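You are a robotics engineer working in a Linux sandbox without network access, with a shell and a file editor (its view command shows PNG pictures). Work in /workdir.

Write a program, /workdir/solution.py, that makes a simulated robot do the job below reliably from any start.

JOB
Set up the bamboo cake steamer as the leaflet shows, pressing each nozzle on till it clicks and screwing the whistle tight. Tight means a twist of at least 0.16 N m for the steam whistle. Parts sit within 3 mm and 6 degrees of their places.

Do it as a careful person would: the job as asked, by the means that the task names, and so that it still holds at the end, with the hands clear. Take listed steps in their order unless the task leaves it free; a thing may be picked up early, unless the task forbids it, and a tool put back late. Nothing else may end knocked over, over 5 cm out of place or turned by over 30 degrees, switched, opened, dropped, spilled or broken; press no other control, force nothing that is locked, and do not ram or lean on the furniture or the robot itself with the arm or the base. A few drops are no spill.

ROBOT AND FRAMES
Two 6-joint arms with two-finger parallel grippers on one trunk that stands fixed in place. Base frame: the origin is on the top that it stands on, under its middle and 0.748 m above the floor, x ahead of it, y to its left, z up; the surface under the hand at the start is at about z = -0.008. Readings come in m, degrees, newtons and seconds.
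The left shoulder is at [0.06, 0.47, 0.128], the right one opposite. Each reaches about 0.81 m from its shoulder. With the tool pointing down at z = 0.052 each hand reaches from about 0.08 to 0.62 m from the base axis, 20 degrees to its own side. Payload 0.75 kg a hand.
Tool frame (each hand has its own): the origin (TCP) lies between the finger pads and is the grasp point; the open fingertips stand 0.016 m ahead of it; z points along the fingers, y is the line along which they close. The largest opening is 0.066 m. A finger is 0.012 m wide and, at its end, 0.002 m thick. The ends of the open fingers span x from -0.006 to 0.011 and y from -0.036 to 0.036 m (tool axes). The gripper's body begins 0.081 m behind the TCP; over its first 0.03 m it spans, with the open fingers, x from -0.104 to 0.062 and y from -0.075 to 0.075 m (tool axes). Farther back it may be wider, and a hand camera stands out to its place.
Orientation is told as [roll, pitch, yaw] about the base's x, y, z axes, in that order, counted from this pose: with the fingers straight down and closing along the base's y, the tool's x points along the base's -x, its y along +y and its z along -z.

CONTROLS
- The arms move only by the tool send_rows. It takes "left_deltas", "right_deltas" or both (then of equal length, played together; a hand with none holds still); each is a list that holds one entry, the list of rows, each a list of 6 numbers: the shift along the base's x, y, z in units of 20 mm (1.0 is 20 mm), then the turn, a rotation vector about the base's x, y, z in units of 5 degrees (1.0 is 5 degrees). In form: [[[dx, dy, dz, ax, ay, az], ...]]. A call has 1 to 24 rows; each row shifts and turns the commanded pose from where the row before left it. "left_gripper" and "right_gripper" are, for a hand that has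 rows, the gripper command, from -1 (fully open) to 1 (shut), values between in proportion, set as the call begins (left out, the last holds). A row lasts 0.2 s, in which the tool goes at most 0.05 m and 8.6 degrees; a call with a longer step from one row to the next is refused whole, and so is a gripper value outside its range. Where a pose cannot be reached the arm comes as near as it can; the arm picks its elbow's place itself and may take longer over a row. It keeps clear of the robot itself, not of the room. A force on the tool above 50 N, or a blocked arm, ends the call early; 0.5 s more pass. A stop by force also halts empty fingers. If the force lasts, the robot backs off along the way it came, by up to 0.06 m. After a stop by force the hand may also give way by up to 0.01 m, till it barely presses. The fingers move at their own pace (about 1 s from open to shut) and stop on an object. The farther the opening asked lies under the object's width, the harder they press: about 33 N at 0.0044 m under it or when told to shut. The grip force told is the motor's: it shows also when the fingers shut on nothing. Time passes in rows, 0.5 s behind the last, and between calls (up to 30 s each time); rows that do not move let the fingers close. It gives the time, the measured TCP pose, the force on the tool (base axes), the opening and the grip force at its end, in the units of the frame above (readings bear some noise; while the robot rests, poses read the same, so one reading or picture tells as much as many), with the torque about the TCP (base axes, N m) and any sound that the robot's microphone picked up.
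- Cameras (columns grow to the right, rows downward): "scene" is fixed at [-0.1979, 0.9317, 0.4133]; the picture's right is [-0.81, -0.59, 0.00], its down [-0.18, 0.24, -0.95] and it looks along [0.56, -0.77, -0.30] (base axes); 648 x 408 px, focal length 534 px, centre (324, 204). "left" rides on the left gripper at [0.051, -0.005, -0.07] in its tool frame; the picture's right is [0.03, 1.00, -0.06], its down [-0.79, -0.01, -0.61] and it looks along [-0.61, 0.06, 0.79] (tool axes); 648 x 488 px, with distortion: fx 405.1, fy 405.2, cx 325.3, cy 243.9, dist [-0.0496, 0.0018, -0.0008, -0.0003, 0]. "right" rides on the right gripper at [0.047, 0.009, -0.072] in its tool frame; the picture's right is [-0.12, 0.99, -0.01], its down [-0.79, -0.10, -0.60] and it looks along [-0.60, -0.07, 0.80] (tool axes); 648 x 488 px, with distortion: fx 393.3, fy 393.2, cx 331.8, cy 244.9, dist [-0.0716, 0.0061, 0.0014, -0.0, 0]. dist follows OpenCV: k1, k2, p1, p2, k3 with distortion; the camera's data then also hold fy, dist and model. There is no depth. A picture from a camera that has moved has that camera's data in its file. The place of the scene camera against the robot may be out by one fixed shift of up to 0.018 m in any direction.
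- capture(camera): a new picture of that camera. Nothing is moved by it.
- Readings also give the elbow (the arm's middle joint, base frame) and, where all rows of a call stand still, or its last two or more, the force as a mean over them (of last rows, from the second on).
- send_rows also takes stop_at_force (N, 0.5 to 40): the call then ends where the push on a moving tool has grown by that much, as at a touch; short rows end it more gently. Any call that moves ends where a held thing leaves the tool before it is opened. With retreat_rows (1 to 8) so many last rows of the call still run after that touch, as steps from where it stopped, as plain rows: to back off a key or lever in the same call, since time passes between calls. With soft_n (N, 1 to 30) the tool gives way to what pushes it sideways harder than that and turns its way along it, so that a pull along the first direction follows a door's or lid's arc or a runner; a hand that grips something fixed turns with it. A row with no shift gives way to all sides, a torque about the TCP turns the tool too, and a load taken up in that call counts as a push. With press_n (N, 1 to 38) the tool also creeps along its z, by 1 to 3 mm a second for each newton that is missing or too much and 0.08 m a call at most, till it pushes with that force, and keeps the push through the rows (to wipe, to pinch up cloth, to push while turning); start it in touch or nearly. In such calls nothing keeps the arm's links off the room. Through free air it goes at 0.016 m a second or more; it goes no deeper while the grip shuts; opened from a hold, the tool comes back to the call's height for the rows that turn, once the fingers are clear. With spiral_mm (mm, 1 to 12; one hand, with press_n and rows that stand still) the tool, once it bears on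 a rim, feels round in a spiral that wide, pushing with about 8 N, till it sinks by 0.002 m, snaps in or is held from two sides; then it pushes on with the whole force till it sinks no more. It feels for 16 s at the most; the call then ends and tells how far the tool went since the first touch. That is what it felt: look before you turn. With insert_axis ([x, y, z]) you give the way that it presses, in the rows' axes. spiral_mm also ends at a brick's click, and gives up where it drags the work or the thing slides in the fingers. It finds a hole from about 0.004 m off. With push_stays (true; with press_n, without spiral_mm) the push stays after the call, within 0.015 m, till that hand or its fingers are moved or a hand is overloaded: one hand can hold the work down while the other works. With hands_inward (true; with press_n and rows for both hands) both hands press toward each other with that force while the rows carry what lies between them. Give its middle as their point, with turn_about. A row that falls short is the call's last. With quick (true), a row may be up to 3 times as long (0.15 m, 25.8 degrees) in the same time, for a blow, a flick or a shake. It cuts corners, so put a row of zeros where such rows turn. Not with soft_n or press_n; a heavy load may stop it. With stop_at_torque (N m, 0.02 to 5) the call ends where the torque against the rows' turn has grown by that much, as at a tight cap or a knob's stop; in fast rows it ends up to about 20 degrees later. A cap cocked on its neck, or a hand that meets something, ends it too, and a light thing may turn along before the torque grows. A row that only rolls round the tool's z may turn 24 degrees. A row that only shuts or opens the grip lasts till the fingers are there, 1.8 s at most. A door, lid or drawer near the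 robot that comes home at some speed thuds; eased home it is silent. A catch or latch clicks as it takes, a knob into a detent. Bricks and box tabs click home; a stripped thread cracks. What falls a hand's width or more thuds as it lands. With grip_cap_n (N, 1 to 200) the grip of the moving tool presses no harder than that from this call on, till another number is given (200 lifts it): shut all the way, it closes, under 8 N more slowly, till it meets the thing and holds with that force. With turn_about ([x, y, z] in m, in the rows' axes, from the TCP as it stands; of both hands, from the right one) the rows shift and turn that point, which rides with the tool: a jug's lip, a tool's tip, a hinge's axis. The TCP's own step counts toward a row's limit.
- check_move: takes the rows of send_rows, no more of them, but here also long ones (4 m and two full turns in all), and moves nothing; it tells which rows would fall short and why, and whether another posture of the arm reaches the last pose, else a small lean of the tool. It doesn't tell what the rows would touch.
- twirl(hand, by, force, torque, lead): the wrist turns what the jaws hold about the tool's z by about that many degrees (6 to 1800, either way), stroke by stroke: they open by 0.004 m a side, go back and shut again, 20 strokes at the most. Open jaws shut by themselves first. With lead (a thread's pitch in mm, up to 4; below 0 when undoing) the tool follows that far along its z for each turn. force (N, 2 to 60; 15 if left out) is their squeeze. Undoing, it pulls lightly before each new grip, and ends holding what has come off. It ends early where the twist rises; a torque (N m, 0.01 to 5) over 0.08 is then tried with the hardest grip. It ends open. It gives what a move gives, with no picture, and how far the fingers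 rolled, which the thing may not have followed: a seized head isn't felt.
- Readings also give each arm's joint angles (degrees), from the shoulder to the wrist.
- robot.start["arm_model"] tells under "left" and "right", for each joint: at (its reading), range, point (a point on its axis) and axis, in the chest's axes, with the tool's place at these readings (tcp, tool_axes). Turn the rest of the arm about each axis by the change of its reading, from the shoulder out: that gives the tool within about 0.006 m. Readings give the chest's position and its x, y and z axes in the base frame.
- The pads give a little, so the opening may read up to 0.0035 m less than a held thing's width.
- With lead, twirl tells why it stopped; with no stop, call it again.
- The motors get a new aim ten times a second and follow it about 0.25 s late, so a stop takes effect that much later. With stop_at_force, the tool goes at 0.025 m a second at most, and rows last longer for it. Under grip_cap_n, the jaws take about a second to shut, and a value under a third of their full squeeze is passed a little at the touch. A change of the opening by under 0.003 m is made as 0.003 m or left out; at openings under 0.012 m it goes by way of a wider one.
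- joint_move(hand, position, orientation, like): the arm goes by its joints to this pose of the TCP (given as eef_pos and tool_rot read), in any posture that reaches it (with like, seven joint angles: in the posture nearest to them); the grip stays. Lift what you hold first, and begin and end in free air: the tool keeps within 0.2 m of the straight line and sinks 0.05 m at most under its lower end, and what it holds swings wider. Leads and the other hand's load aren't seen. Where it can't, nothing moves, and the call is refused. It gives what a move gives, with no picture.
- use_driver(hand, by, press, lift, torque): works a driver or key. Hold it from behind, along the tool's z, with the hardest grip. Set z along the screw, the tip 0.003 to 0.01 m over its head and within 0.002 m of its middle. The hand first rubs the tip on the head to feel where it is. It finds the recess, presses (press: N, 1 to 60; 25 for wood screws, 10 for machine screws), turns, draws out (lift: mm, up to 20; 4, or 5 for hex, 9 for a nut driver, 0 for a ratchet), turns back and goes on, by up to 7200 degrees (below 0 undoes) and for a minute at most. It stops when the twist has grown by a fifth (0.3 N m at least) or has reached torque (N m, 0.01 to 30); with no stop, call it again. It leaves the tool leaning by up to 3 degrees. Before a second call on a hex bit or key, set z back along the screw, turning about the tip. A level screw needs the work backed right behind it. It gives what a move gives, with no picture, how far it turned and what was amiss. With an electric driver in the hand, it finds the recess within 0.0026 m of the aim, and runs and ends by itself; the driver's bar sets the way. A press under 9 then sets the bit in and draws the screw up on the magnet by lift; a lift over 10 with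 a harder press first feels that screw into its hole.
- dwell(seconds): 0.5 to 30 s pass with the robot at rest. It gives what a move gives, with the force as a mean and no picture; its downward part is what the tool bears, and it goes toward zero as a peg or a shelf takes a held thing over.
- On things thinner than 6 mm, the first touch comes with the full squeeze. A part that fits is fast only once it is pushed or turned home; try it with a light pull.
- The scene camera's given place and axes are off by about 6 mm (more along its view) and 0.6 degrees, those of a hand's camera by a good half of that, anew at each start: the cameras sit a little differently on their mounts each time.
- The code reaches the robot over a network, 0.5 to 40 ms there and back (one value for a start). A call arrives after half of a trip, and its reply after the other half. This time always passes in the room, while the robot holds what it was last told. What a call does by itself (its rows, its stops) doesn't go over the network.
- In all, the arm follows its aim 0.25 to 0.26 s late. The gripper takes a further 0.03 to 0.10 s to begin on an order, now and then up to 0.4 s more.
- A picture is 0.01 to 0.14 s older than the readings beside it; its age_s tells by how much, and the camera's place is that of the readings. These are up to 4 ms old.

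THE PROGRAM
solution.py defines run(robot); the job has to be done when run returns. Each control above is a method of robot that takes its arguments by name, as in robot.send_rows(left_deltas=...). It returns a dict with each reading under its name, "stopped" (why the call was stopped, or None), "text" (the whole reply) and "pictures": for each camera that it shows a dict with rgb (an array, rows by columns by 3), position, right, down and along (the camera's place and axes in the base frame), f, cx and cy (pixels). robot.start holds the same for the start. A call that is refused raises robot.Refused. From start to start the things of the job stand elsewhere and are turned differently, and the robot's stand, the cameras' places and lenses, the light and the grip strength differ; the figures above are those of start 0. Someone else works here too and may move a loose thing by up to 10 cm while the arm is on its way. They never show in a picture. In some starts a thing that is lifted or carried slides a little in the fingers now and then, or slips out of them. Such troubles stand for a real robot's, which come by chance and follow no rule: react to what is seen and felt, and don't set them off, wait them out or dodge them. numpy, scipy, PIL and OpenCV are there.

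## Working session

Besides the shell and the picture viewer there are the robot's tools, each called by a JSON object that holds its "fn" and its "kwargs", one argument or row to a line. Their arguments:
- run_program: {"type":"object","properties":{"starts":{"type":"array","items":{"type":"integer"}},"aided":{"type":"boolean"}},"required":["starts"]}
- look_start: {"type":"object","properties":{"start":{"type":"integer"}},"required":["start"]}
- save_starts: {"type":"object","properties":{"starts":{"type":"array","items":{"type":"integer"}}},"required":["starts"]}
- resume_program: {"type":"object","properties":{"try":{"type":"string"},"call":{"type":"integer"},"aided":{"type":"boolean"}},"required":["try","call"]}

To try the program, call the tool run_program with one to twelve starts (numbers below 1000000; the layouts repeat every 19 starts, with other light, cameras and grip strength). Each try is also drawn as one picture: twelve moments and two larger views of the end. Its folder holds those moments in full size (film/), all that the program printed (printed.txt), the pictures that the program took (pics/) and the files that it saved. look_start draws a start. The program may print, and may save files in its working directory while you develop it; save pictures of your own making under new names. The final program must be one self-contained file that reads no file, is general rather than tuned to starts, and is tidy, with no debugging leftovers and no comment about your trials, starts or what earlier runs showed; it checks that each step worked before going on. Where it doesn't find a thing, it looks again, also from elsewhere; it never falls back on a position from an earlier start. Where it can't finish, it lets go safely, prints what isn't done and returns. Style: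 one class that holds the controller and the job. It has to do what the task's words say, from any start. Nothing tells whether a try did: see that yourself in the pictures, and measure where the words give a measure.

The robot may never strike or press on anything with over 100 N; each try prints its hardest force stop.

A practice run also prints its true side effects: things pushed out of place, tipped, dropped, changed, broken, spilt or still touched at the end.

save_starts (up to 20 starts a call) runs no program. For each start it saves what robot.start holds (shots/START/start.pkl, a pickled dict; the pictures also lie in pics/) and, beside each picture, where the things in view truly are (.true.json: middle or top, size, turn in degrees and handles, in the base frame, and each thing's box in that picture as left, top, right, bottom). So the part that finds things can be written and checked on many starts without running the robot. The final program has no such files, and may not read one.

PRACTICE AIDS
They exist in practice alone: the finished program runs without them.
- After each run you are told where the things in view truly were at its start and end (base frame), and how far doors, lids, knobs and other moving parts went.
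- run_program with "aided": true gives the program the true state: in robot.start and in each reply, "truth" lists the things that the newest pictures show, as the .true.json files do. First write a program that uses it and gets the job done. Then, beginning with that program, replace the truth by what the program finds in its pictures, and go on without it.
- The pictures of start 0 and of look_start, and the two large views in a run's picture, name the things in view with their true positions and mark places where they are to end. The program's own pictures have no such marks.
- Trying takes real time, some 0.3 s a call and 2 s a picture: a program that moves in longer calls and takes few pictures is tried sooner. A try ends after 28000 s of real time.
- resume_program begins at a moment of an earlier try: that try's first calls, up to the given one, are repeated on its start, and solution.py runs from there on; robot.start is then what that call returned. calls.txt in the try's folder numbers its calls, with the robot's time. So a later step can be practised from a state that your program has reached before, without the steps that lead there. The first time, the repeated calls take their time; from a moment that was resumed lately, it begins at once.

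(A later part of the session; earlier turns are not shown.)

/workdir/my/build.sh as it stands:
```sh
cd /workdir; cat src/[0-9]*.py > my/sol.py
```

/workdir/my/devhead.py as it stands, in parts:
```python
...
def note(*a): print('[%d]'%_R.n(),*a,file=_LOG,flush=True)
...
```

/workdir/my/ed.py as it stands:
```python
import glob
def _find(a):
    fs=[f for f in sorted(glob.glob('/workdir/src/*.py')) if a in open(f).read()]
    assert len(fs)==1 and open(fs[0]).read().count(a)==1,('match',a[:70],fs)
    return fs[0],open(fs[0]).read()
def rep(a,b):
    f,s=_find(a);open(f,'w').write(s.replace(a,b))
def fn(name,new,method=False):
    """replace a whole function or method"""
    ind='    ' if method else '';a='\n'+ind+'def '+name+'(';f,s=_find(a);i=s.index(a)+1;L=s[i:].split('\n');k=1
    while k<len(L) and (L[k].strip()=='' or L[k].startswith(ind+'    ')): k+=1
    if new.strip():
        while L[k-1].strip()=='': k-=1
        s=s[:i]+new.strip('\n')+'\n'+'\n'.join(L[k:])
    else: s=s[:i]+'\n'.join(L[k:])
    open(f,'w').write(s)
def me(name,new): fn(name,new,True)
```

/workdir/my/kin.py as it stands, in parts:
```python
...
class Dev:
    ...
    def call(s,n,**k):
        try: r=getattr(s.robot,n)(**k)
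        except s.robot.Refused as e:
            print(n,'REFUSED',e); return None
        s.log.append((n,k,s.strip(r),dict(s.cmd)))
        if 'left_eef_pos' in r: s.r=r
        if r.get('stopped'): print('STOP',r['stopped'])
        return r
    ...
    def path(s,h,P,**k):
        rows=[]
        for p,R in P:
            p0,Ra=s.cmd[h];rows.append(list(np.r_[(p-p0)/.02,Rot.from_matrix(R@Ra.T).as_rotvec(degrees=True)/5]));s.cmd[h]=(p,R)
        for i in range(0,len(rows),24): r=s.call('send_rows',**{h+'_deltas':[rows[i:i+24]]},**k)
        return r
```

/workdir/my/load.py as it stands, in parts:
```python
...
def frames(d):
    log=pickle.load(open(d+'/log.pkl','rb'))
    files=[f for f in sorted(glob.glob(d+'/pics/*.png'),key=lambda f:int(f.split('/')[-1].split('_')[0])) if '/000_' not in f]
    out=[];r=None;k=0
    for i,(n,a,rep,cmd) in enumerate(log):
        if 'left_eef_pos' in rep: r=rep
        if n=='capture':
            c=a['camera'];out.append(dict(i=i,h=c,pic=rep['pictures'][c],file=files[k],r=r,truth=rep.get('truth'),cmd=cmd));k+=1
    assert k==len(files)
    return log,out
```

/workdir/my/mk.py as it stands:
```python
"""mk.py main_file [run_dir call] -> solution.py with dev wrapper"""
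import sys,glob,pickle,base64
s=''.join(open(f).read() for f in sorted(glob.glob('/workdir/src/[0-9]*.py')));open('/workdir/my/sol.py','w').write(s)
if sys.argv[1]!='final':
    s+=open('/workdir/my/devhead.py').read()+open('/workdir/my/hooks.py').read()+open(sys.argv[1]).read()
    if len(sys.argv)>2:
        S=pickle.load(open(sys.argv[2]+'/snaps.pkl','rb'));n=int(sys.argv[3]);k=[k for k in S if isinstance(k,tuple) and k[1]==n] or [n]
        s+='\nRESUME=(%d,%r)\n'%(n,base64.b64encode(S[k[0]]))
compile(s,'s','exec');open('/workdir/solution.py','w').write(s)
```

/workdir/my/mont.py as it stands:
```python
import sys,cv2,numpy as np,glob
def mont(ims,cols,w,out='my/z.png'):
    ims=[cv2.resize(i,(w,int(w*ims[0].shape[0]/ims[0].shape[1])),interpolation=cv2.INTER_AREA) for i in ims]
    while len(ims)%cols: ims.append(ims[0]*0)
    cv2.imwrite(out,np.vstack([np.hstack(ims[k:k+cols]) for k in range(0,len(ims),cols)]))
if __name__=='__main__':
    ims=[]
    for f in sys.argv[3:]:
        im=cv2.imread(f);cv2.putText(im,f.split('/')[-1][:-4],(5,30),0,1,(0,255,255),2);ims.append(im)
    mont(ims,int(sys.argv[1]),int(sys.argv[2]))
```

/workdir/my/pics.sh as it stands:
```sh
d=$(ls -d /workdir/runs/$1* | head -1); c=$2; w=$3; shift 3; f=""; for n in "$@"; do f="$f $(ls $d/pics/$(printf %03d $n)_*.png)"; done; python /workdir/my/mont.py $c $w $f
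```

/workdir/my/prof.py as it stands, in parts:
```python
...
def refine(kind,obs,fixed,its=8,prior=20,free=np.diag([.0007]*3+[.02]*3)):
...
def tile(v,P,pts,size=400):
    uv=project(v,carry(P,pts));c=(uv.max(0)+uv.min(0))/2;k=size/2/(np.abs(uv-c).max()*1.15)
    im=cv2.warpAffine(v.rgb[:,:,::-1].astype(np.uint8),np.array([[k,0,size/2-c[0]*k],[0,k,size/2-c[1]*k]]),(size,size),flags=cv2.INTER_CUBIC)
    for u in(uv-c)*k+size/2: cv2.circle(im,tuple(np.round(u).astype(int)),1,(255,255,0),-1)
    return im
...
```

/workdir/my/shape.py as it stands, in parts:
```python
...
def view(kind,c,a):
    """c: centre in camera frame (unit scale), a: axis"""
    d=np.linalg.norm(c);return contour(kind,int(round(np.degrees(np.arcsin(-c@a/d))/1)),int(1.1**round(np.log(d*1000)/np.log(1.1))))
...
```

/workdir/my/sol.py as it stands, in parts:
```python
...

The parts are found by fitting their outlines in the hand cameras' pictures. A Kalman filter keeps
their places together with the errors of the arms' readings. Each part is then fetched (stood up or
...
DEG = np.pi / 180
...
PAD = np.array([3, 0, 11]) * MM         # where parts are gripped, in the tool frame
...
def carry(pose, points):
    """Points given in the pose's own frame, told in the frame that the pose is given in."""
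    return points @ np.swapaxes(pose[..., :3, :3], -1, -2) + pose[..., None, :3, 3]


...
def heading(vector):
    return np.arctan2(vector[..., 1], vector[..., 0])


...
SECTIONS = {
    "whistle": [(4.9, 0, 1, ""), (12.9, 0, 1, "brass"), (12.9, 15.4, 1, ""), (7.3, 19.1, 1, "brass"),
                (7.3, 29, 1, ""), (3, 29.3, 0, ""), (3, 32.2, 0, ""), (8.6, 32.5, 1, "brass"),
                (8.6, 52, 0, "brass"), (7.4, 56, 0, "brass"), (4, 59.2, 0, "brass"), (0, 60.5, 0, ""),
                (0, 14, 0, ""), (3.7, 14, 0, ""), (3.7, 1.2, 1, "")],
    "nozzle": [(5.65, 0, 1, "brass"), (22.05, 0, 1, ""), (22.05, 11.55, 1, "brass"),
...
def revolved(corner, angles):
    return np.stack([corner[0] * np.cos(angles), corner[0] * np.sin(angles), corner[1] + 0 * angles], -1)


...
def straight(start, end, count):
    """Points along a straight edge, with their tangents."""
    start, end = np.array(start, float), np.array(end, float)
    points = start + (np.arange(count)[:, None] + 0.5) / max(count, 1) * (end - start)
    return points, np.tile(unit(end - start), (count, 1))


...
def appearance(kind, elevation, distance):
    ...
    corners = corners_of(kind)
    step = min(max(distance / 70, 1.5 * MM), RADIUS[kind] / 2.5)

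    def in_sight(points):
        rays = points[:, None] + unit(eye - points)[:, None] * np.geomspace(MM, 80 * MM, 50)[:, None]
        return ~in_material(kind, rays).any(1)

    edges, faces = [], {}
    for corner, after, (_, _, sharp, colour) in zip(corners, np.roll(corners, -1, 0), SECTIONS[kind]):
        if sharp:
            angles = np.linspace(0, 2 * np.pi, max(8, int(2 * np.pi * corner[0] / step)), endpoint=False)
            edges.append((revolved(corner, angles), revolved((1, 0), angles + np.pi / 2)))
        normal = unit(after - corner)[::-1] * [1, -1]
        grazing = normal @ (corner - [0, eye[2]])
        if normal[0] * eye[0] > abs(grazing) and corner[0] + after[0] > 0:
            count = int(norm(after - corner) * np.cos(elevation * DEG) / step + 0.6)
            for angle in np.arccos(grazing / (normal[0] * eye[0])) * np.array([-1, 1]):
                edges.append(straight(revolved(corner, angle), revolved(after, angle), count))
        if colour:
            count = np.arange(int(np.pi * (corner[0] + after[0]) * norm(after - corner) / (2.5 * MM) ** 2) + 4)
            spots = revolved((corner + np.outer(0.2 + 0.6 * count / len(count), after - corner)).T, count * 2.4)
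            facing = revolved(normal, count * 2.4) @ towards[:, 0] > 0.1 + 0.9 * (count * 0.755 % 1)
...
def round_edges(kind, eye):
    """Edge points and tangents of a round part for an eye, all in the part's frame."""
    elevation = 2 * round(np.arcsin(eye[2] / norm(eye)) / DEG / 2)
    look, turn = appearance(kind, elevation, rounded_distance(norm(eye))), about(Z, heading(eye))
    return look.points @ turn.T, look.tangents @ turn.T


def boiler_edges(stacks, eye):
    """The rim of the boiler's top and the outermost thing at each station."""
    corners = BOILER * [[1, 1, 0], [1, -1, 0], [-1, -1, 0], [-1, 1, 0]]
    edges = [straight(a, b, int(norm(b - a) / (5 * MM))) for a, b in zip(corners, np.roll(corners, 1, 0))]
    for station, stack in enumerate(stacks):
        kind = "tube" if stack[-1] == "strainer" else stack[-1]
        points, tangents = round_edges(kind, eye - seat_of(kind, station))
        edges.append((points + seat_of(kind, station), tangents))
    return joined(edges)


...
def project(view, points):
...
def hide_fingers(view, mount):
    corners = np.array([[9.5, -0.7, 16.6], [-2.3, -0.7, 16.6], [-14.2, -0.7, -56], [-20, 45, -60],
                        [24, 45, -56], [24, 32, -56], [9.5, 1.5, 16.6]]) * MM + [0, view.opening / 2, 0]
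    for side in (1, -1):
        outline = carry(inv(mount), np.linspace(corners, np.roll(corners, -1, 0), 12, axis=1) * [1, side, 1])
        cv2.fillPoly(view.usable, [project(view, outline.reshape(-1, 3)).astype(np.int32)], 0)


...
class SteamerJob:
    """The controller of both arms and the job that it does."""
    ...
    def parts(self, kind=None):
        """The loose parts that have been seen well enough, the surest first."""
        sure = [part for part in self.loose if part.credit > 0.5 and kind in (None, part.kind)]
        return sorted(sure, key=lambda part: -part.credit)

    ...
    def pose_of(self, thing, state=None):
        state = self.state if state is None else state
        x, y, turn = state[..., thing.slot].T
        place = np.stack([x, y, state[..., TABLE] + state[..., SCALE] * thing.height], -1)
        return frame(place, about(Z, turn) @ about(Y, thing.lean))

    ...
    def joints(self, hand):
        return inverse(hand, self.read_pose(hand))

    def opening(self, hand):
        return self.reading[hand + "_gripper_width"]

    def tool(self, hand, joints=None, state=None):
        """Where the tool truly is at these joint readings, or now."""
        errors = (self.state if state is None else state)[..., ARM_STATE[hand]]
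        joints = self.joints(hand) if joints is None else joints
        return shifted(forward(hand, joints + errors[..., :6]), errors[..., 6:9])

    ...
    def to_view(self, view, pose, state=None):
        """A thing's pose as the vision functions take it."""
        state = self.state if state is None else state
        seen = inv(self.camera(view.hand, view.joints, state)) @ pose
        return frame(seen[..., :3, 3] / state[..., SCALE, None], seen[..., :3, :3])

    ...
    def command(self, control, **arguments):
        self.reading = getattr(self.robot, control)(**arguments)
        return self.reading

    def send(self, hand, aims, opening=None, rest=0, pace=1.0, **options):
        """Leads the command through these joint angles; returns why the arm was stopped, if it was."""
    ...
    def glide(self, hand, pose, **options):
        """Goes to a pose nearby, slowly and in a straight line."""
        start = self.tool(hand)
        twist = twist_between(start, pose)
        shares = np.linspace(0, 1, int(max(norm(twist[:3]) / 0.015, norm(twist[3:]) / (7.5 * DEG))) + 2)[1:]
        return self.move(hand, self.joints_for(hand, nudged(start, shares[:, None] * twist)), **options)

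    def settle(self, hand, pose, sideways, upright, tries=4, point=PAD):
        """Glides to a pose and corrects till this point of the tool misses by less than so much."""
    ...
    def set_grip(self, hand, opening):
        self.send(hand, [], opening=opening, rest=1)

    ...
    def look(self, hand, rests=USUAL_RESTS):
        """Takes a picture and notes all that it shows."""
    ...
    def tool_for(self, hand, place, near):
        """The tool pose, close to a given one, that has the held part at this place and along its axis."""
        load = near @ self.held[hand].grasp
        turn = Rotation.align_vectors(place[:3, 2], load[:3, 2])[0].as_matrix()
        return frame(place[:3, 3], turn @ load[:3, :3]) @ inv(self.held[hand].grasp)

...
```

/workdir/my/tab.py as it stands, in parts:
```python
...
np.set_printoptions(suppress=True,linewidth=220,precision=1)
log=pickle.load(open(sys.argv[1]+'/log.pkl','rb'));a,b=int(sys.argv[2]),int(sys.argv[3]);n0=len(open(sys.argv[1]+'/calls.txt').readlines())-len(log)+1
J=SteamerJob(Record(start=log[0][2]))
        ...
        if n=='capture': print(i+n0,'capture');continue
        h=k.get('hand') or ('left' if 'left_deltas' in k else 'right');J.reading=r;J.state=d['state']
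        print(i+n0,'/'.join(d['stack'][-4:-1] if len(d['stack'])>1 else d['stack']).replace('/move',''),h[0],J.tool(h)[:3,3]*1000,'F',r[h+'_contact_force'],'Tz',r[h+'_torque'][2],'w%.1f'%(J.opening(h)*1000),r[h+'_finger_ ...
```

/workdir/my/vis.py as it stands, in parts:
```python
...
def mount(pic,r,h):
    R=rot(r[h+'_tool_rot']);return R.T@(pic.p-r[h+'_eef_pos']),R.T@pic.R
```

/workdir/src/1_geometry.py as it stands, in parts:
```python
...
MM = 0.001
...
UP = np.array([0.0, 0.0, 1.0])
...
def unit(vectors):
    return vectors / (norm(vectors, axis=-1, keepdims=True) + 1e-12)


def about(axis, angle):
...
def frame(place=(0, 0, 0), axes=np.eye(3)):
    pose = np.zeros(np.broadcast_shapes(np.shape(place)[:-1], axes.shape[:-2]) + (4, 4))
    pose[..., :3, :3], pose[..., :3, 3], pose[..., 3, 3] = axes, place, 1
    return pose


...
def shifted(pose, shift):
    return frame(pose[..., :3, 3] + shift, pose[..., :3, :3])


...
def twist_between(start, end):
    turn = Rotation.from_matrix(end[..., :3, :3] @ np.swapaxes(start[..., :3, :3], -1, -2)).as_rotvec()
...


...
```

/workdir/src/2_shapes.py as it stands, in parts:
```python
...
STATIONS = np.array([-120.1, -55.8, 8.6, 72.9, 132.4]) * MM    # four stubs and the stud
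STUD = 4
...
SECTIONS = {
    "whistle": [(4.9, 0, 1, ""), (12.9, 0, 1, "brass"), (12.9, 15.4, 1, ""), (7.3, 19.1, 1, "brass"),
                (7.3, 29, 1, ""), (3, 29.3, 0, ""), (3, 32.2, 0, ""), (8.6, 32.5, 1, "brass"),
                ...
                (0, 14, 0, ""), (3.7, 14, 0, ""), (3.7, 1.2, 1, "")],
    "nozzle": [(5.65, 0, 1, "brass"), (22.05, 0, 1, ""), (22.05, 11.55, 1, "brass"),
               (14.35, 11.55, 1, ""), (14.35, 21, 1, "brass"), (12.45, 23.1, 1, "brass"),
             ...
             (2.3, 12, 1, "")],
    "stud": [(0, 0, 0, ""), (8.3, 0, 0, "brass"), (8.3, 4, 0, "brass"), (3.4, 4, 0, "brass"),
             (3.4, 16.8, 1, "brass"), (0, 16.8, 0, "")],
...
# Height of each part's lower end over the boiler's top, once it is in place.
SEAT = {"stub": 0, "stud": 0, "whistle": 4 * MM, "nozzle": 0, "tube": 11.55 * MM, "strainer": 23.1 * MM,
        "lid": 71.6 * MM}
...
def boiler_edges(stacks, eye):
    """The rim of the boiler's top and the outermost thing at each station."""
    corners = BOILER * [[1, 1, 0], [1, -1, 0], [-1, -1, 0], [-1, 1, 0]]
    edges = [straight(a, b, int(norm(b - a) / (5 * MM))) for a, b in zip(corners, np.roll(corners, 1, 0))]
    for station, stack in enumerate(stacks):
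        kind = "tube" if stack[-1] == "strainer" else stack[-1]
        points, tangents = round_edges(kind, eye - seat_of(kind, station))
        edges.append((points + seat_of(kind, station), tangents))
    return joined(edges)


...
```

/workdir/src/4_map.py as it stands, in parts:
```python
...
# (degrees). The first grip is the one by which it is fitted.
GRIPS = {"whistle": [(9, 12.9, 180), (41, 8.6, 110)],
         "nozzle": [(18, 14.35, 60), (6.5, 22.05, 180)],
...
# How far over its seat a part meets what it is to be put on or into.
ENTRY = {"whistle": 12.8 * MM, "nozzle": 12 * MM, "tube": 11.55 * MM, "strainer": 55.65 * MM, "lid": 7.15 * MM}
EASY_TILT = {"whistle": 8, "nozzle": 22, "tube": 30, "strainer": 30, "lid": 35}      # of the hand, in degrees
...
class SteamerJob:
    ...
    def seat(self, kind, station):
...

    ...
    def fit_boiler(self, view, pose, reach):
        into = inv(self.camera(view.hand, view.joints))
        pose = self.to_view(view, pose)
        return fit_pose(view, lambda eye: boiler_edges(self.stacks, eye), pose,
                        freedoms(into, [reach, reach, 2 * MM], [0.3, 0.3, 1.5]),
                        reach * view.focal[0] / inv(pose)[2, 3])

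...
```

View /workdir/my/z.png

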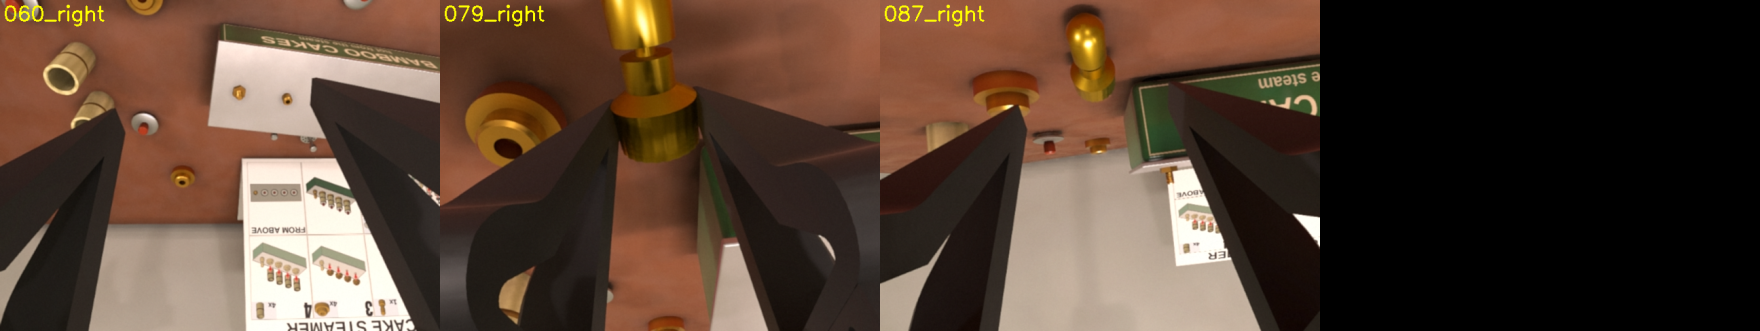

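```bash
cd /workdir && cat > my/dv.py <<'E'
import sys,pickle,glob,zlib,os;sys.path.insert(0,'/workdir/my')
from sol import *
from mont import mont
np.set_printoptions(suppress=True,linewidth=220,precision=1)
class Run:
    def __init__(s,name):
        s.d=sorted(glob.glob('/workdir/runs/'+name+('' if 'start' in name else '*')))[0];s.log=pickle.load(open(s.d+'/log.pkl','rb'))
        s.n0=len(open(s.d+'/calls.txt').readlines())-len(s.log)+1
        fs=sorted(glob.glob(s.d+'/pics/*.png'),key=lambda f:int(f.split('/')[-1].split('_')[0]));cs=[i+s.n0 for i,l in enumerate(s.log) if l[0]=='capture']
        s.files=dict(zip(cs[::-1],fs[::-1]));s.snaps=None
    def __getitem__(s,n): return s.log[n-s.n0]
    def reading(s,n):
        while 'left_eef_pos' not in s[n][2]: n-=1
        return s[n][2]
    def job(s,n):
        """the job as it stood just before capture n; its robot gives that picture"""
        s.snaps=s.snaps or pickle.load(open(s.d+'/snaps.pkl','rb'));h=s[n][1]['camera']
        J=SteamerJob(Record(start=s.reading(n),capture=lambda camera:dict(pictures={h:dict(s[n][2]['pictures'][h],rgb=cv2.imread(s.files[n])[:,:,::-1])})))
        d=pickle.loads(zlib.decompress(s.snaps[n-1]));J.__dict__.update(d);J.watched=J.watched.astype(float);return J,h
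def label(im,t): im=im.copy();cv2.putText(im,str(t),(5,30),0,1,(0,255,255),2);return im
def dots(im,v,P,col=(255,255,0),r=1):
    for u in project(v,P):
        if abs(u).max()<2000: cv2.circle(im,tuple(np.round(u).astype(int)),r,col,-1)
if __name__=='__main__':
    R=Run(sys.argv[2])
    if sys.argv[1]=='p': mont([label(cv2.imread(R.files[int(n)]),n) for n in sys.argv[5:]],int(sys.argv[3]),int(sys.argv[4]))
    if sys.argv[1]=='o':
        ims=[]
        for n in map(int,sys.argv[5:]):
            J,h=R.job(n);v=J.look(h);im=label(cv2.imread(R.files[n]),n);P=J.to_view(v,J.pose_of(J.boiler));dots(im,v,carry(P,boiler_edges(J.stacks,inv(P)[:3,3])[0]),(255,0,255))
            for k,P in [(p.kind,J.pose_of(p)) for p in J.parts()]+([(J.held[h].kind,J.tool(h)@J.held[h].grasp)] if J.held[h] else []):
                P=J.to_view(v,P);dots(im,v,carry(P,round_edges(k,inv(P)[:3,3])[0]))
            ims.append(im)
        mont(ims,int(sys.argv[3]),int(sys.argv[4]))
    if sys.argv[1]=='t':
        J=SteamerJob(Record(start=None))
        for i in range(max(int(sys.argv[3]),R.n0+1),min(int(sys.argv[4])+1,R.n0+len(R.log))):
            n,k,r,d=R[i]
            if n=='capture': print(i,'capture');continue
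            h=k.get('hand') or ('left' if 'left_deltas' in k else 'right');J.reading=r;J.state=d['state'];T=J.tool(h)
            aim=R[i+1][3]['aim'][h] if i+1<R.n0+len(R.log) else None
            print(i,'/'.join([x for x in d['stack'] if x not in('move','send','glide')][-2:]),h[0],carry(T,PAD)[0]*1000,'y%.0f'%(heading(T[:3,1])/DEG-90),'F',np.array(r[h+'_contact_force']).round().astype(int),'T',r[h+'_torque'][2],'w%.1f'%(J.opening(h)*1000),int(r[h+'_finger_force']),('lead %s'%((aim-J.joints(h))/DEG).round(1) if aim is not None and 'l' in sys.argv[5:] else ''),{a:b for a,b in r.items() if not a.startswith(('left','right','chest','time_s','text','pictures','truth')) and b} or '')
E
python my/dv.py o 009 4 480 60 65 74 79 82 87 96 102
```

```text
(no output)
```

View /workdir/my/z.png

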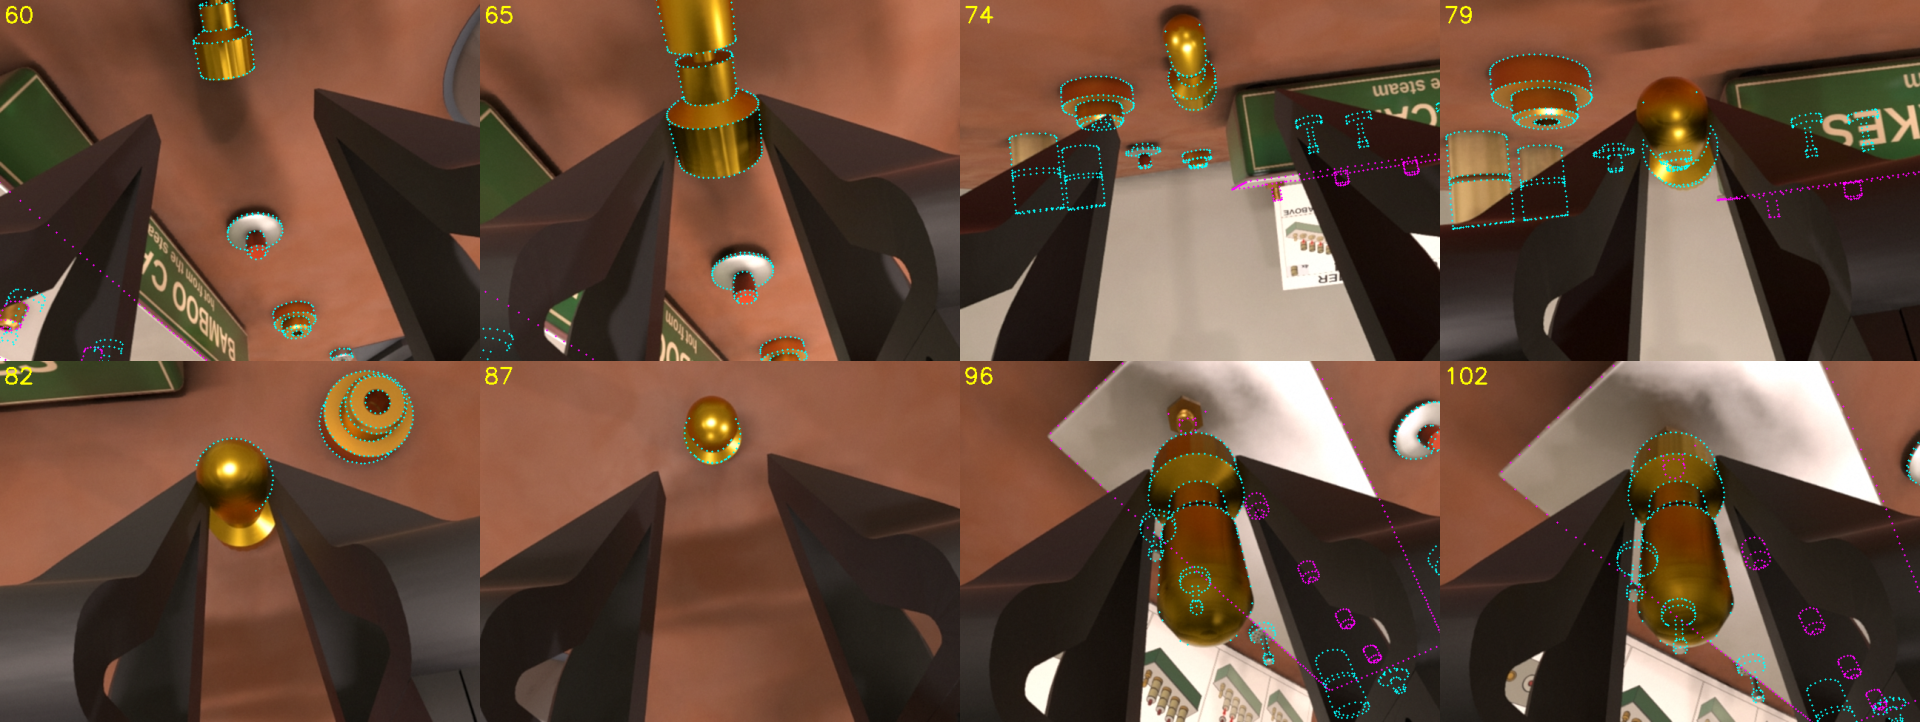

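```bash
cd /workdir && python - <<'E'
import sys;sys.path.insert(0,'my')
from ed import *
rep('''    for corner, after, (_, _, sharp, colour) in zip(corners, np.roll(corners, -1, 0), SECTIONS[kind]):
        if sharp:
            angles = np.linspace(0, 2 * np.pi, max(8, int(2 * np.pi * corner[0] / step)), endpoint=False)
            edges.append((revolved(corner, angles), revolved((1, 0), angles + np.pi / 2)))
        normal = unit(after - corner)[::-1] * [1, -1]
''','''    normals = unit(np.roll(corners, -1, 0) - corners)[:, ::-1] * [1, -1]
    for number, (_, _, sharp, colour) in enumerate(SECTIONS[kind]):
        corner, after, normal = corners[number], corners[(number + 1) % len(corners)], normals[number]
        if corner[0] > 0:
            angles = np.linspace(0, 2 * np.pi, max(8, int(2 * np.pi * corner[0] / step)), endpoint=False)
            front, next_front = (np.sum(revolved(side, angles) * (eye - revolved(corner, angles)), 1) > 0
                                 for side in (normals[number - 1], normal))
            angles = angles[(front != next_front) | (front & bool(sharp))]
            edges.append((revolved(corner, angles), revolved((1, 0), angles + np.pi / 2)))
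''')
rep('''    edges = [straight(a, b, int(norm(b - a) / (5 * MM))) for a, b in zip(corners, np.roll(corners, 1, 0))]
''','''    spacing = max(eye[2] / 60, 2 * MM)
    edges = [straight(a, b, int(norm(b - a) / spacing)) for a, b in zip(corners, np.roll(corners, 1, 0))]
''')
rep('reach * view.focal[0] / inv(pose)[2, 3])','reach * view.focal[0] / max(inv(pose)[2, 3], 0.12))')
rep('(12.9, 0, 1, "brass"), (12.9, 15.4','(13.25, 0, 1, "brass"), (13.25, 15.4')
E
sh my/build.sh; cat > my/t7.py <<'E'
import sys;sys.path.insert(0,'my')
from prof import *
from dv import *
R=Run('009');obs=[];ims=[]
for n in(60,65,72,74,79,87,89,94):
    J,h=R.job(n);g=J.held[h] and J.held[h].grasp;v=J.look(h);v.usable[3:-3,3:-3]=1;hide_fingers(v,J.mount[h])
    if J.held[h]: print(n,twist_between(g,J.held[h].grasp)/np.repeat([MM,DEG],3),J.scale)
    obs.append((v,J.to_view(v,J.tool(h)@g if J.held[h] else J.pose_of(J.parts('whistle')[0]))))
ps=refine('whistle',obs,60.5,its=8,prior=100,free=np.diag([.0005]*3+[.02]*3))
ims=[tile(v,P,round_edges('whistle',inv(P)[:3,3])[0],500) for (v,_),P in [list(zip(obs,ps))[i] for i in(1,7)]]
for n in(74,96):
    J,h=R.job(n);v=J.look(h);print(v.boiler_seen);P=J.to_view(v,J.seat('stud',4));ims.append(tile(v,P,np.vstack([round_edges('stud',inv(P)[:3,3])[0],[[.009,0,-.009],[-.009,0,-.009],[0,.009,-.009],[0,-.009,-.009]]]),500))
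mont(ims,4,450)
E
python my/t7.py
```

```text
65 [ 0.  -0.6 -0.6  0.1  0.4 -0.7] 1.0201509248938665
79 [ 4.8 -0.1 -6.8 -0.2  2.8 -0.2] 1.0194407506078276
94 [ 1.1 -0.4 -1.8 -0.2 -2.4  0. ] 1.0193498225842255
q 0.61 q 0.73 whistle [(4.9, 0.0), (13.01, 0.0), (13.39, 15.44), (7.55, 19.36), (7.54, 29.03), (2.62, 29.3), (2.87, 32.2), (9.0, 32.8), (9.08, 52.34), (7.57, 56.18), (4.3, 59.37), (0.0, 60.5), (0.0, 14.0), (3.7, 14.0), (3.7, 1.2)]
True
True
```

View /workdir/my/z.png

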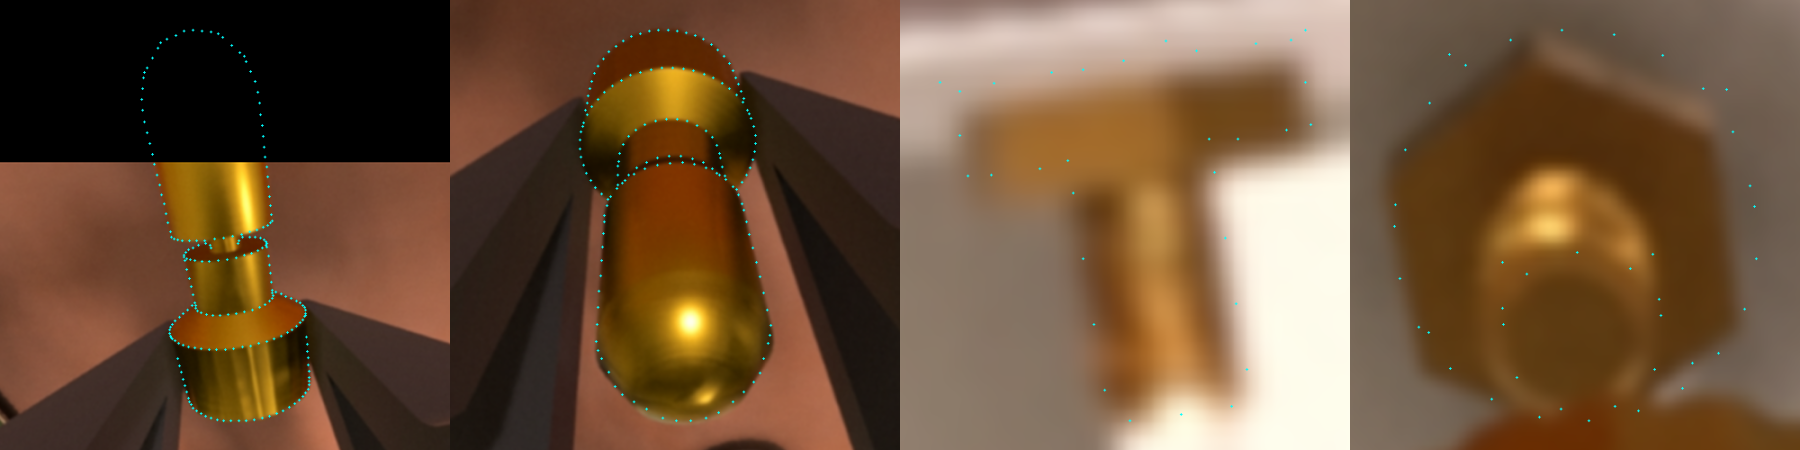

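```bash
cd /workdir && python - <<'E'
import sys;sys.path.insert(0,'my')
from ed import *
s=open('src/2_shapes.py').read()
a=s.index('    "whistle": [');b=s.index('    "nozzle": [')
s=s[:a]+'''    "whistle": [(4.9, 0, 1, ""), (13.1, 0, 1, "brass"), (13.35, 15.45, 1, ""), (7.55, 19.35, 1, "brass"),
                (7.55, 29.05, 1, ""), (2.7, 29.1, 0, ""), (2.7, 32.7, 0, ""), (9.05, 32.8, 1, "brass"),
                (9.15, 52, 0, "brass"), (7.6, 56.2, 0, "brass"), (4.3, 59.4, 0, "brass"), (0, 60.5, 0, ""),
                (0, 14, 0, ""), (3.7, 14, 0, ""), (3.7, 1.2, 1, "")],
'''+s[b:]
a=s.index('    "stud": [');b=s.index('}\nRADIUS')
s=s[:a]+'''    "stud": [(0, 0, 0, ""), (3.6, 0, 1, "brass"), (3.6, 11.7, 0, "brass"), (2.8, 12.5, 1, "brass"),
             (0, 12.5, 0, "")],
'''+s[b:]
open('src/2_shapes.py','w').write(s)
rep('"stud": 0, "whistle": 4 * MM','"stud": 4.3 * MM, "whistle": 4.3 * MM')
rep('"whistle": 12.8 * MM','"whistle": 12.5 * MM')
rep('(9, 12.9, 180), (41, 8.6, 110)','(9, 13.3, 180), (41, 9.1, 110)')
rep('''    for station, stack in enumerate(stacks):
        kind = "tube"''','''    if "whistle" not in stacks[STUD]:
        hexagon = revolved((8.7 * MM, SEAT["stud"]), np.arange(30, 360, 60) * DEG) + [STATIONS[STUD], 0, 0]
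        edges += [straight(a, b, 3) for a, b in zip(hexagon, np.roll(hexagon, 1, 0))]
    for station, stack in enumerate(stacks):
        kind = "tube"''')
E
cat >> my/hooks.py <<'E'
def txt(J):
    t=[l for l in J.reading['text'].split('\n') if not l.startswith(('left_','right_','chest','time_s','truth'))];note('TEXT',' | '.join(t)[:700])
E
cat > my/m3.py <<'E'
def main(J):
    h='right';e=lambda:shifted(J.seat('whistle',4),ENTRY['whistle']*J.scale*UP)
    J.look(h);pose=J.tool_for(h,e(),J.tool(h));note(carry(pose,PAD)*1000)
    J.settle(h,shifted(pose,.002*UP),.5*MM,2*MM)
    for z in(-1,-3,-5): J.glide(h,shifted(pose,z*MM*UP),rest=2);txt(J)
    J.look(h)
    J.send(h,[],rest=3,press_n=6,spiral_mm=2,insert_axis=[0,0,-1]);txt(J)
    J.look(h)
    for k in range(5):
        J.command('send_rows',right_deltas=[[[0,0,0,0,0,-1.5]]*4],press_n=4,stop_at_torque=.2);txt(J)
    J.look(h)
E
python my/mk.py my/m3.py runs/009_start100 102
```

```text
(no output)
```

{"fn": "resume_program", "kwargs": {
  "try": "009_start100",
  "call": 102,
  "aided": true
}}

```text
start 100: the program ran to its end; ended at 182 s after 15 calls; force stops 0; side effects: putu whistle is still touched; picture: runs/010_start100/film.png
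truly, at the start (base frame, m): cake boiler middle [0.316, 0.061, 0.045], turned -93.0 degrees; bamboo tube middle [0.389, 0.303, 0.034], turned 35.0 degrees; tube strainer middle [0.402, -0.005, 0.022], turned 103.0 degrees; tube lid middle [0.198, 0.062, 0.014], turned 176.0 degrees; bamboo tube middle [0.388, -0.277, 0.034], turned 126.0 degrees; tube strainer middle [0.42, 0.063, 0.022], turned 128.0 degrees; bamboo tube middle [0.315, -0.291, 0.034], turned 86.0 degrees; tube strainer middle [0.183, 0.366, 0.022], turned 151.0 degrees; tube lid middle [0.418, -0.21, 0.014], turned 16.0 degrees; bamboo tube middle [0.265, 0.54, 0.034], turned -137.0 degrees; tube strainer middle [0.421, 0.181, 0.022], turned 47.0 degrees; tube lid middle [0.342, 0.408, 0.014], turned -34.0 degrees; steam nozzle middle [0.21, 0.218, 0.012], turned 96.0 degrees; steam nozzle middle [0.227, -0.195, 0.012], turned -70.0 degrees; steam nozzle middle [0.535, -0.15, 0.012], turned -25.0 degrees; steam nozzle middle [0.271, -0.436, 0.012], turned -109.0 degrees
truly, at the end (base frame, m): cake boiler middle [0.317, 0.064, 0.045], turned -92.0 degrees; bamboo tube middle [0.389, 0.303, 0.034], turned 35.0 degrees; tube strainer middle [0.402, -0.005, 0.022], turned 103.0 degrees; tube lid middle [0.198, 0.062, 0.014], turned 176.0 degrees; bamboo tube middle [0.388, -0.277, 0.034], turned 126.0 degrees; tube strainer middle [0.42, 0.063, 0.022], turned 128.0 degrees; tube lid middle [0.248, -0.344, 0.014], turned 41.0 degrees; bamboo tube middle [0.315, -0.291, 0.034], turned 86.0 degrees; tube strainer middle [0.183, 0.366, 0.022], turned 151.0 degrees; tube lid middle [0.418, -0.21, 0.014], turned 16.0 degrees; bamboo tube middle [0.265, 0.54, 0.034], turned -137.0 degrees; tube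 strainer middle [0.421, 0.181, 0.022], turned 47.0 degrees; tube lid middle [0.342, 0.408, 0.014], turned -34.0 degrees; steam nozzle middle [0.21, 0.218, 0.012], turned 96.0 degrees; steam nozzle middle [0.227, -0.195, 0.012], turned -70.0 degrees; steam nozzle middle [0.535, -0.15, 0.012], turned -25.0 degrees
calls 117 cpu 1
```

```bash
cd /workdir && cat runs/010*/dev.txt; python my/dv.py t 010 0 200; head -3 runs/010*/calls.txt
```

```text
[103] load True merit 0.71 [-2.  -0.1  2.9 -0.2  1.6 -0. ] w 26.4/26.3
[103] look r boiler True [ 0.  -0.1  0. ]  [0, 4, 4, 4, 4]
[103] [[311.6 -79.8 100.4]]
[105] settle 2 [-0.1  0.1  0.4] rot [-0.2  0.2 -0.4]
[106] TEXT right joints allow a turn about the tool's z of: [170.0, -170.0]
[107] TEXT right joints allow a turn about the tool's z of: [170.0, -170.0]
[108] TEXT right joints allow a turn about the tool's z of: [170.0, -170.0]
[109] load True merit 0.74 [ 0.1  0.  -0.1 -0.  -0.1 -0. ] w 26.4/26.3
[109] look r boiler True [ 0. -0.  0.]  [0, 4, 4, 4, 4]
[110] TEXT right joints allow a turn about the tool's z of: [170.0, -180.0] | the right tool went since the first touch: [0.0001, -0.0001, -0.0011]
[111] load True merit 0.72 [ 0.1 -0.3 -1.4 -0.8  1.7 -0. ] w 25.7/26.3
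[111] look r boiler True [0. 0. 0.]  [0, 4, 4, 4, 4]
[112] TEXT right joints allow a turn about the tool's z of: [130.0, -210.0]
[113] TEXT right joints allow a turn about the tool's z of: [100.0, -240.0]
[114] TEXT right joints allow a turn about the tool's z of: [70.0, -270.0]
[115] TEXT right joints allow a turn about the tool's z of: [40.0, -300.0]
[116] TEXT right joints allow a turn about the tool's z of: [10.0, -330.0]
[117] load False merit 0.25 [  9.3   0.   16.   -0.2 -19.    0. ] w 27.1/26.3
[117] look r boiler False [ 0.  -0.1  0. ] lid [0, 4, 4, 4, 4]
103 capture
104 settle r [312.3 -78.2  99.5] y56 F [ 3  5 -1] T -0.02 w26.4 33  
105 settle r [311.7 -79.9 102. ] y56 F [3 6 0] T -0.01 w26.4 33  
106  r [311.6 -80.1 100.5] y56 F [1 1 1] T 0.0 w26.4 33  
107  r [311.4 -80.2  94.6] y56 F [-1 -2 -1] T -0.03 w26.4 33  
108  r [311.6 -79.7  94.8] y56 F [2 3 0] T 0.01 w26.4 32  
109 capture
110  r [312.4 -79.2  90.8] y53 F [ -4 -10   6] T -0.08 w25.7 32  {'the right tool went since the first touch': [0.0001, -0.0001, -0.0011]}
111 capture
112  r [313.1 -79.   90.2] y23 F [-3 -7 13] T 0.04 w26.1 32  
113  r [314.2 -78.4  90. ] y-8 F [ -2 -10  -1] T 0.08 w25.7 32  
114  r [314.6 -78.1  89.7] y-37 F [ -5 -12   4] T 0.04 w26.1 33  
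115  r [313.7 -78.6  89.1] y-67 F [ -7 -15   5] T 0.06 w26.4 33  
116  r [314.  -77.5  88.2] y-97 F [ -7 -15   3] T 0.06 w27.1 33  
117 capture
1 0.7 s joint_move
2 3.7 s send_rows
3 4.4 s joint_move
```

```bash
cd /workdir && python my/dv.py o 010 3 560 109 111 117;python my/dv.py t 010 104 108 l; python my/dv.py t 009 88 101 l
```

```text
104 settle r [312.3 -78.2  99.5] y56 F [ 3  5 -1] T -0.02 w26.4 33 lead [ 0.1 -2.6  0.5 -0.2 -0.9  0.1] 
105 settle r [311.7 -79.9 102. ] y56 F [3 6 0] T -0.01 w26.4 33 lead [ 0.1 -2.4  0.1 -0.2 -0.4  0.2] 
106  r [311.6 -80.1 100.5] y56 F [1 1 1] T 0.0 w26.4 33 lead [ 0.1 -0.1 -0.2 -0.1 -0.1  0.3] 
107  r [311.4 -80.2  94.6] y56 F [-1 -2 -1] T -0.03 w26.4 33 lead [ 0.1 -0.3 -0.3 -0.1  0.   0.4] 
108  r [311.6 -79.7  94.8] y56 F [2 3 0] T 0.01 w26.4 32 lead [ 0.1 -1.9 -0.1 -0.1 -0.3  0.1] 
88 pick/travel r [ 162.9 -129.7   84.6] y76 F [0 0 1] T 0.05 w50.5 0 lead [-0.1 -0.1  0.3  0.  -0.8  0.5] 
89 capture
90 fetch/pick r [ 162.4 -129.    36.2] y76 F [1 1 2] T 0.04 w42.6 0 lead [ 0.  -0.1  0.4 -0.2 -0.4  0.5] 
91 pick/settle r [ 162.2 -131.1   11.6] y76 F [1 2 2] T -0.03 w42.6 0 lead [-0.  -0.1  0.5 -0.1 -0.6 -0.3] 
92 pick/set_grip r [ 162.3 -131.3   10.2] y76 F [ 0  0 10] T 0.02 w26.4 32 lead [-0.  -0.3  0.5 -0.2 -0.5  0. ] 
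93 fetch/pick r [ 162.5 -131.5   46.7] y76 F [ 1 -1 -4] T -0.01 w26.4 33 lead [-0.2 -2.2 -0.6  0.3  0.1 -0.2] 
94 capture
95 bring/travel r [311.8 -77.6 140.7] y56 F [-3 -4 -1] T 0.01 w26.4 32 lead [-0.2 -0.1 -0.1  0.1 -0.4  0.1] 
96 capture
97  r [314.2 -78.1 113.6] y56 F [1 1 1] T -0.02 w26.4 33 lead [-0.1 -0.3  0.4  0.  -0.6  0.1] 
98 settle r [312.3 -77.6 101.8] y56 F [1 1 2] T 0.0 w26.4 32 lead [ 0.1 -0.4  0.6 -0.  -0.6 -0. ] 
99 settle r [311.9 -78.3 100.5] y56 F [ 2  2 -1] T -0.04 w26.4 32 lead [ 0.1 -1.8  0.4 -0.3 -0.4 -0.1] 
100 settle r [312.7 -79.7 102.2] y56 F [-1  0 -1] T 0.03 w26.4 33 lead [ 0.1 -1.9 -0.5  0.  -0.2  0.2] 
101 settle r [312.  -79.2 102.2] y56 F [ 1  1 -1] T 0.02 w26.4 33 lead [ 0.1 -1.9  0.   0.2 -0.7  0.1] 
```

View /workdir/my/z.png

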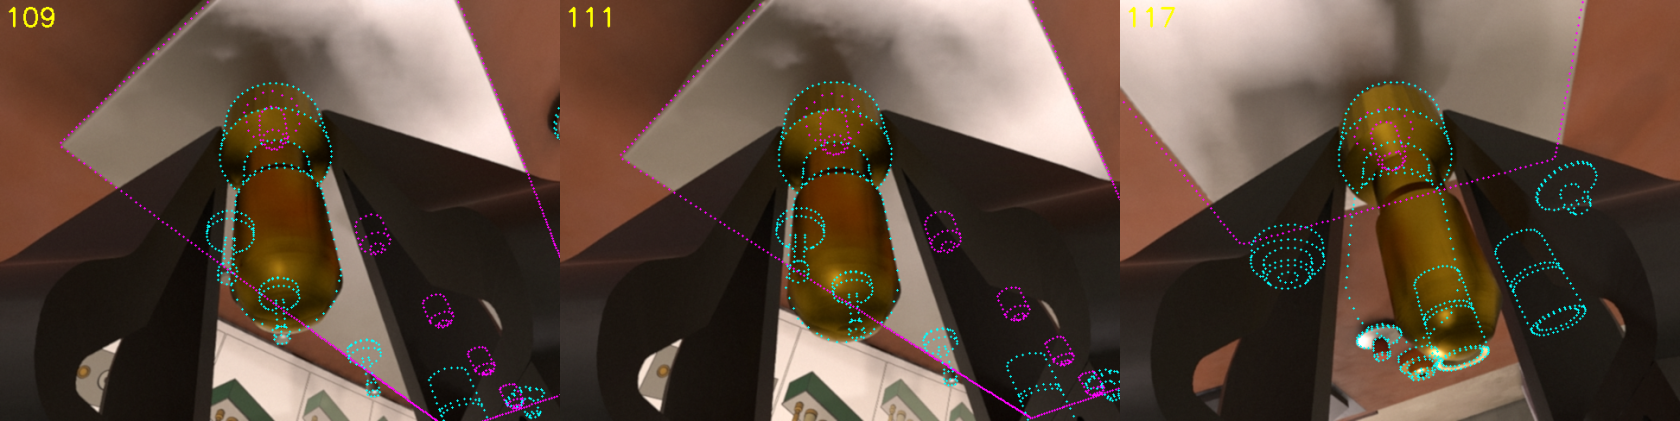

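```bash
cd /workdir && cat > my/m3.py <<'E'
def main(J):
    h='right';e=lambda:shifted(J.seat('whistle',4),ENTRY['whistle']*J.scale*UP)
    J.look(h);pose=J.tool_for(h,e(),J.tool(h));note(carry(pose,PAD)*1000)
    for z in(0,-4,-7,-9,-11): J.glide(h,shifted(pose,z*MM*UP),rest=2)
    J.look(h)
    c=e()[:3,3]
    def spin(p,a): return frame(c,about(Z,a*DEG))@frame(-c)@p
    for k in range(1,6):
        p=spin(pose,-30*k);p[2,3]=J.tool(h)[2,3]-.0002;J.glide(h,p,stop_at_torque=.2)
    J.look(h);J.set_grip(h,.036);J.look(h)
    p=spin(pose,0);p[2,3]=J.tool(h)[2,3];p[:2,3]=c[:2];J.settle(h,p,.7*MM,2*MM)
    J.command('twirl',hand=h,by=360,force=15,lead=1.5);txt(J);J.look(h)
    J.command('twirl',hand=h,by=1080,force=15,lead=1.5);txt(J);J.look(h)
    J.command('twirl',hand=h,by=720,force=15,lead=1.5,torque=.22);txt(J);J.look(h)
E
python my/mk.py my/m3.py runs/009_start100 102
```

```text
(no output)
```

{"fn": "resume_program", "kwargs": {
  "try": "009_start100",
  "call": 102,
  "aided": true
}}

```text
start 100: the program ran to its end; ended at 300 s after 25 calls; force stops 0; side effects: the hand isn't clear of putu whistle; picture: runs/011_start100/film.png
truly, at the start (base frame, m): cake boiler middle [0.316, 0.061, 0.045], turned -93.0 degrees; bamboo tube middle [0.389, 0.303, 0.034], turned 35.0 degrees; tube strainer middle [0.402, -0.005, 0.022], turned 103.0 degrees; tube lid middle [0.198, 0.062, 0.014], turned 176.0 degrees; bamboo tube middle [0.388, -0.277, 0.034], turned 126.0 degrees; tube strainer middle [0.42, 0.063, 0.022], turned 128.0 degrees; bamboo tube middle [0.315, -0.291, 0.034], turned 86.0 degrees; tube strainer middle [0.183, 0.366, 0.022], turned 151.0 degrees; tube lid middle [0.418, -0.21, 0.014], turned 16.0 degrees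; bamboo tube middle [0.265, 0.54, 0.034], turned -137.0 degrees; tube strainer middle [0.421, 0.181, 0.022], turned 47.0 degrees; tube lid middle [0.342, 0.408, 0.014], turned -34.0 degrees; steam nozzle middle [0.21, 0.218, 0.012], turned 96.0 degrees; steam nozzle middle [0.227, -0.195, 0.012], turned -70.0 degrees; steam nozzle middle [0.535, -0.15, 0.012], turned -25.0 degrees; steam nozzle middle [0.271, -0.436, 0.012], turned -109.0 degrees
truly, at the end (base frame, m): cake boiler middle [0.316, 0.062, 0.045], turned -93.0 degrees; bamboo tube middle [0.389, 0.303, 0.034], turned 35.0 degrees; tube strainer middle [0.402, -0.005, 0.022], turned 103.0 degrees; tube lid middle [0.198, 0.062, 0.014], turned 176.0 degrees; bamboo tube middle [0.388, -0.277, 0.034], turned 126.0 degrees; tube strainer middle [0.42, 0.063, 0.022], turned 128.0 degrees; bamboo tube middle [0.315, -0.291, 0.034], turned 86.0 degrees; tube strainer middle [0.183, 0.366, 0.022], turned 151.0 degrees; tube lid middle [0.418, -0.21, 0.014], turned 16.0 degrees; bamboo tube middle [0.265, 0.54, 0.034], turned -137.0 degrees; tube strainer middle [0.421, 0.181, 0.022], turned 47.0 degrees; tube lid middle [0.342, 0.408, 0.014], turned -34.0 degrees; steam nozzle middle [0.21, 0.218, 0.012], turned 96.0 degrees; steam nozzle middle [0.227, -0.195, 0.012], turned -70.0 degrees; steam nozzle middle [0.535, -0.15, 0.012], turned -25.0 degrees; steam nozzle middle [0.271, -0.436, 0.012], turned -109.0 degrees
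calls 127 cpu 2
```

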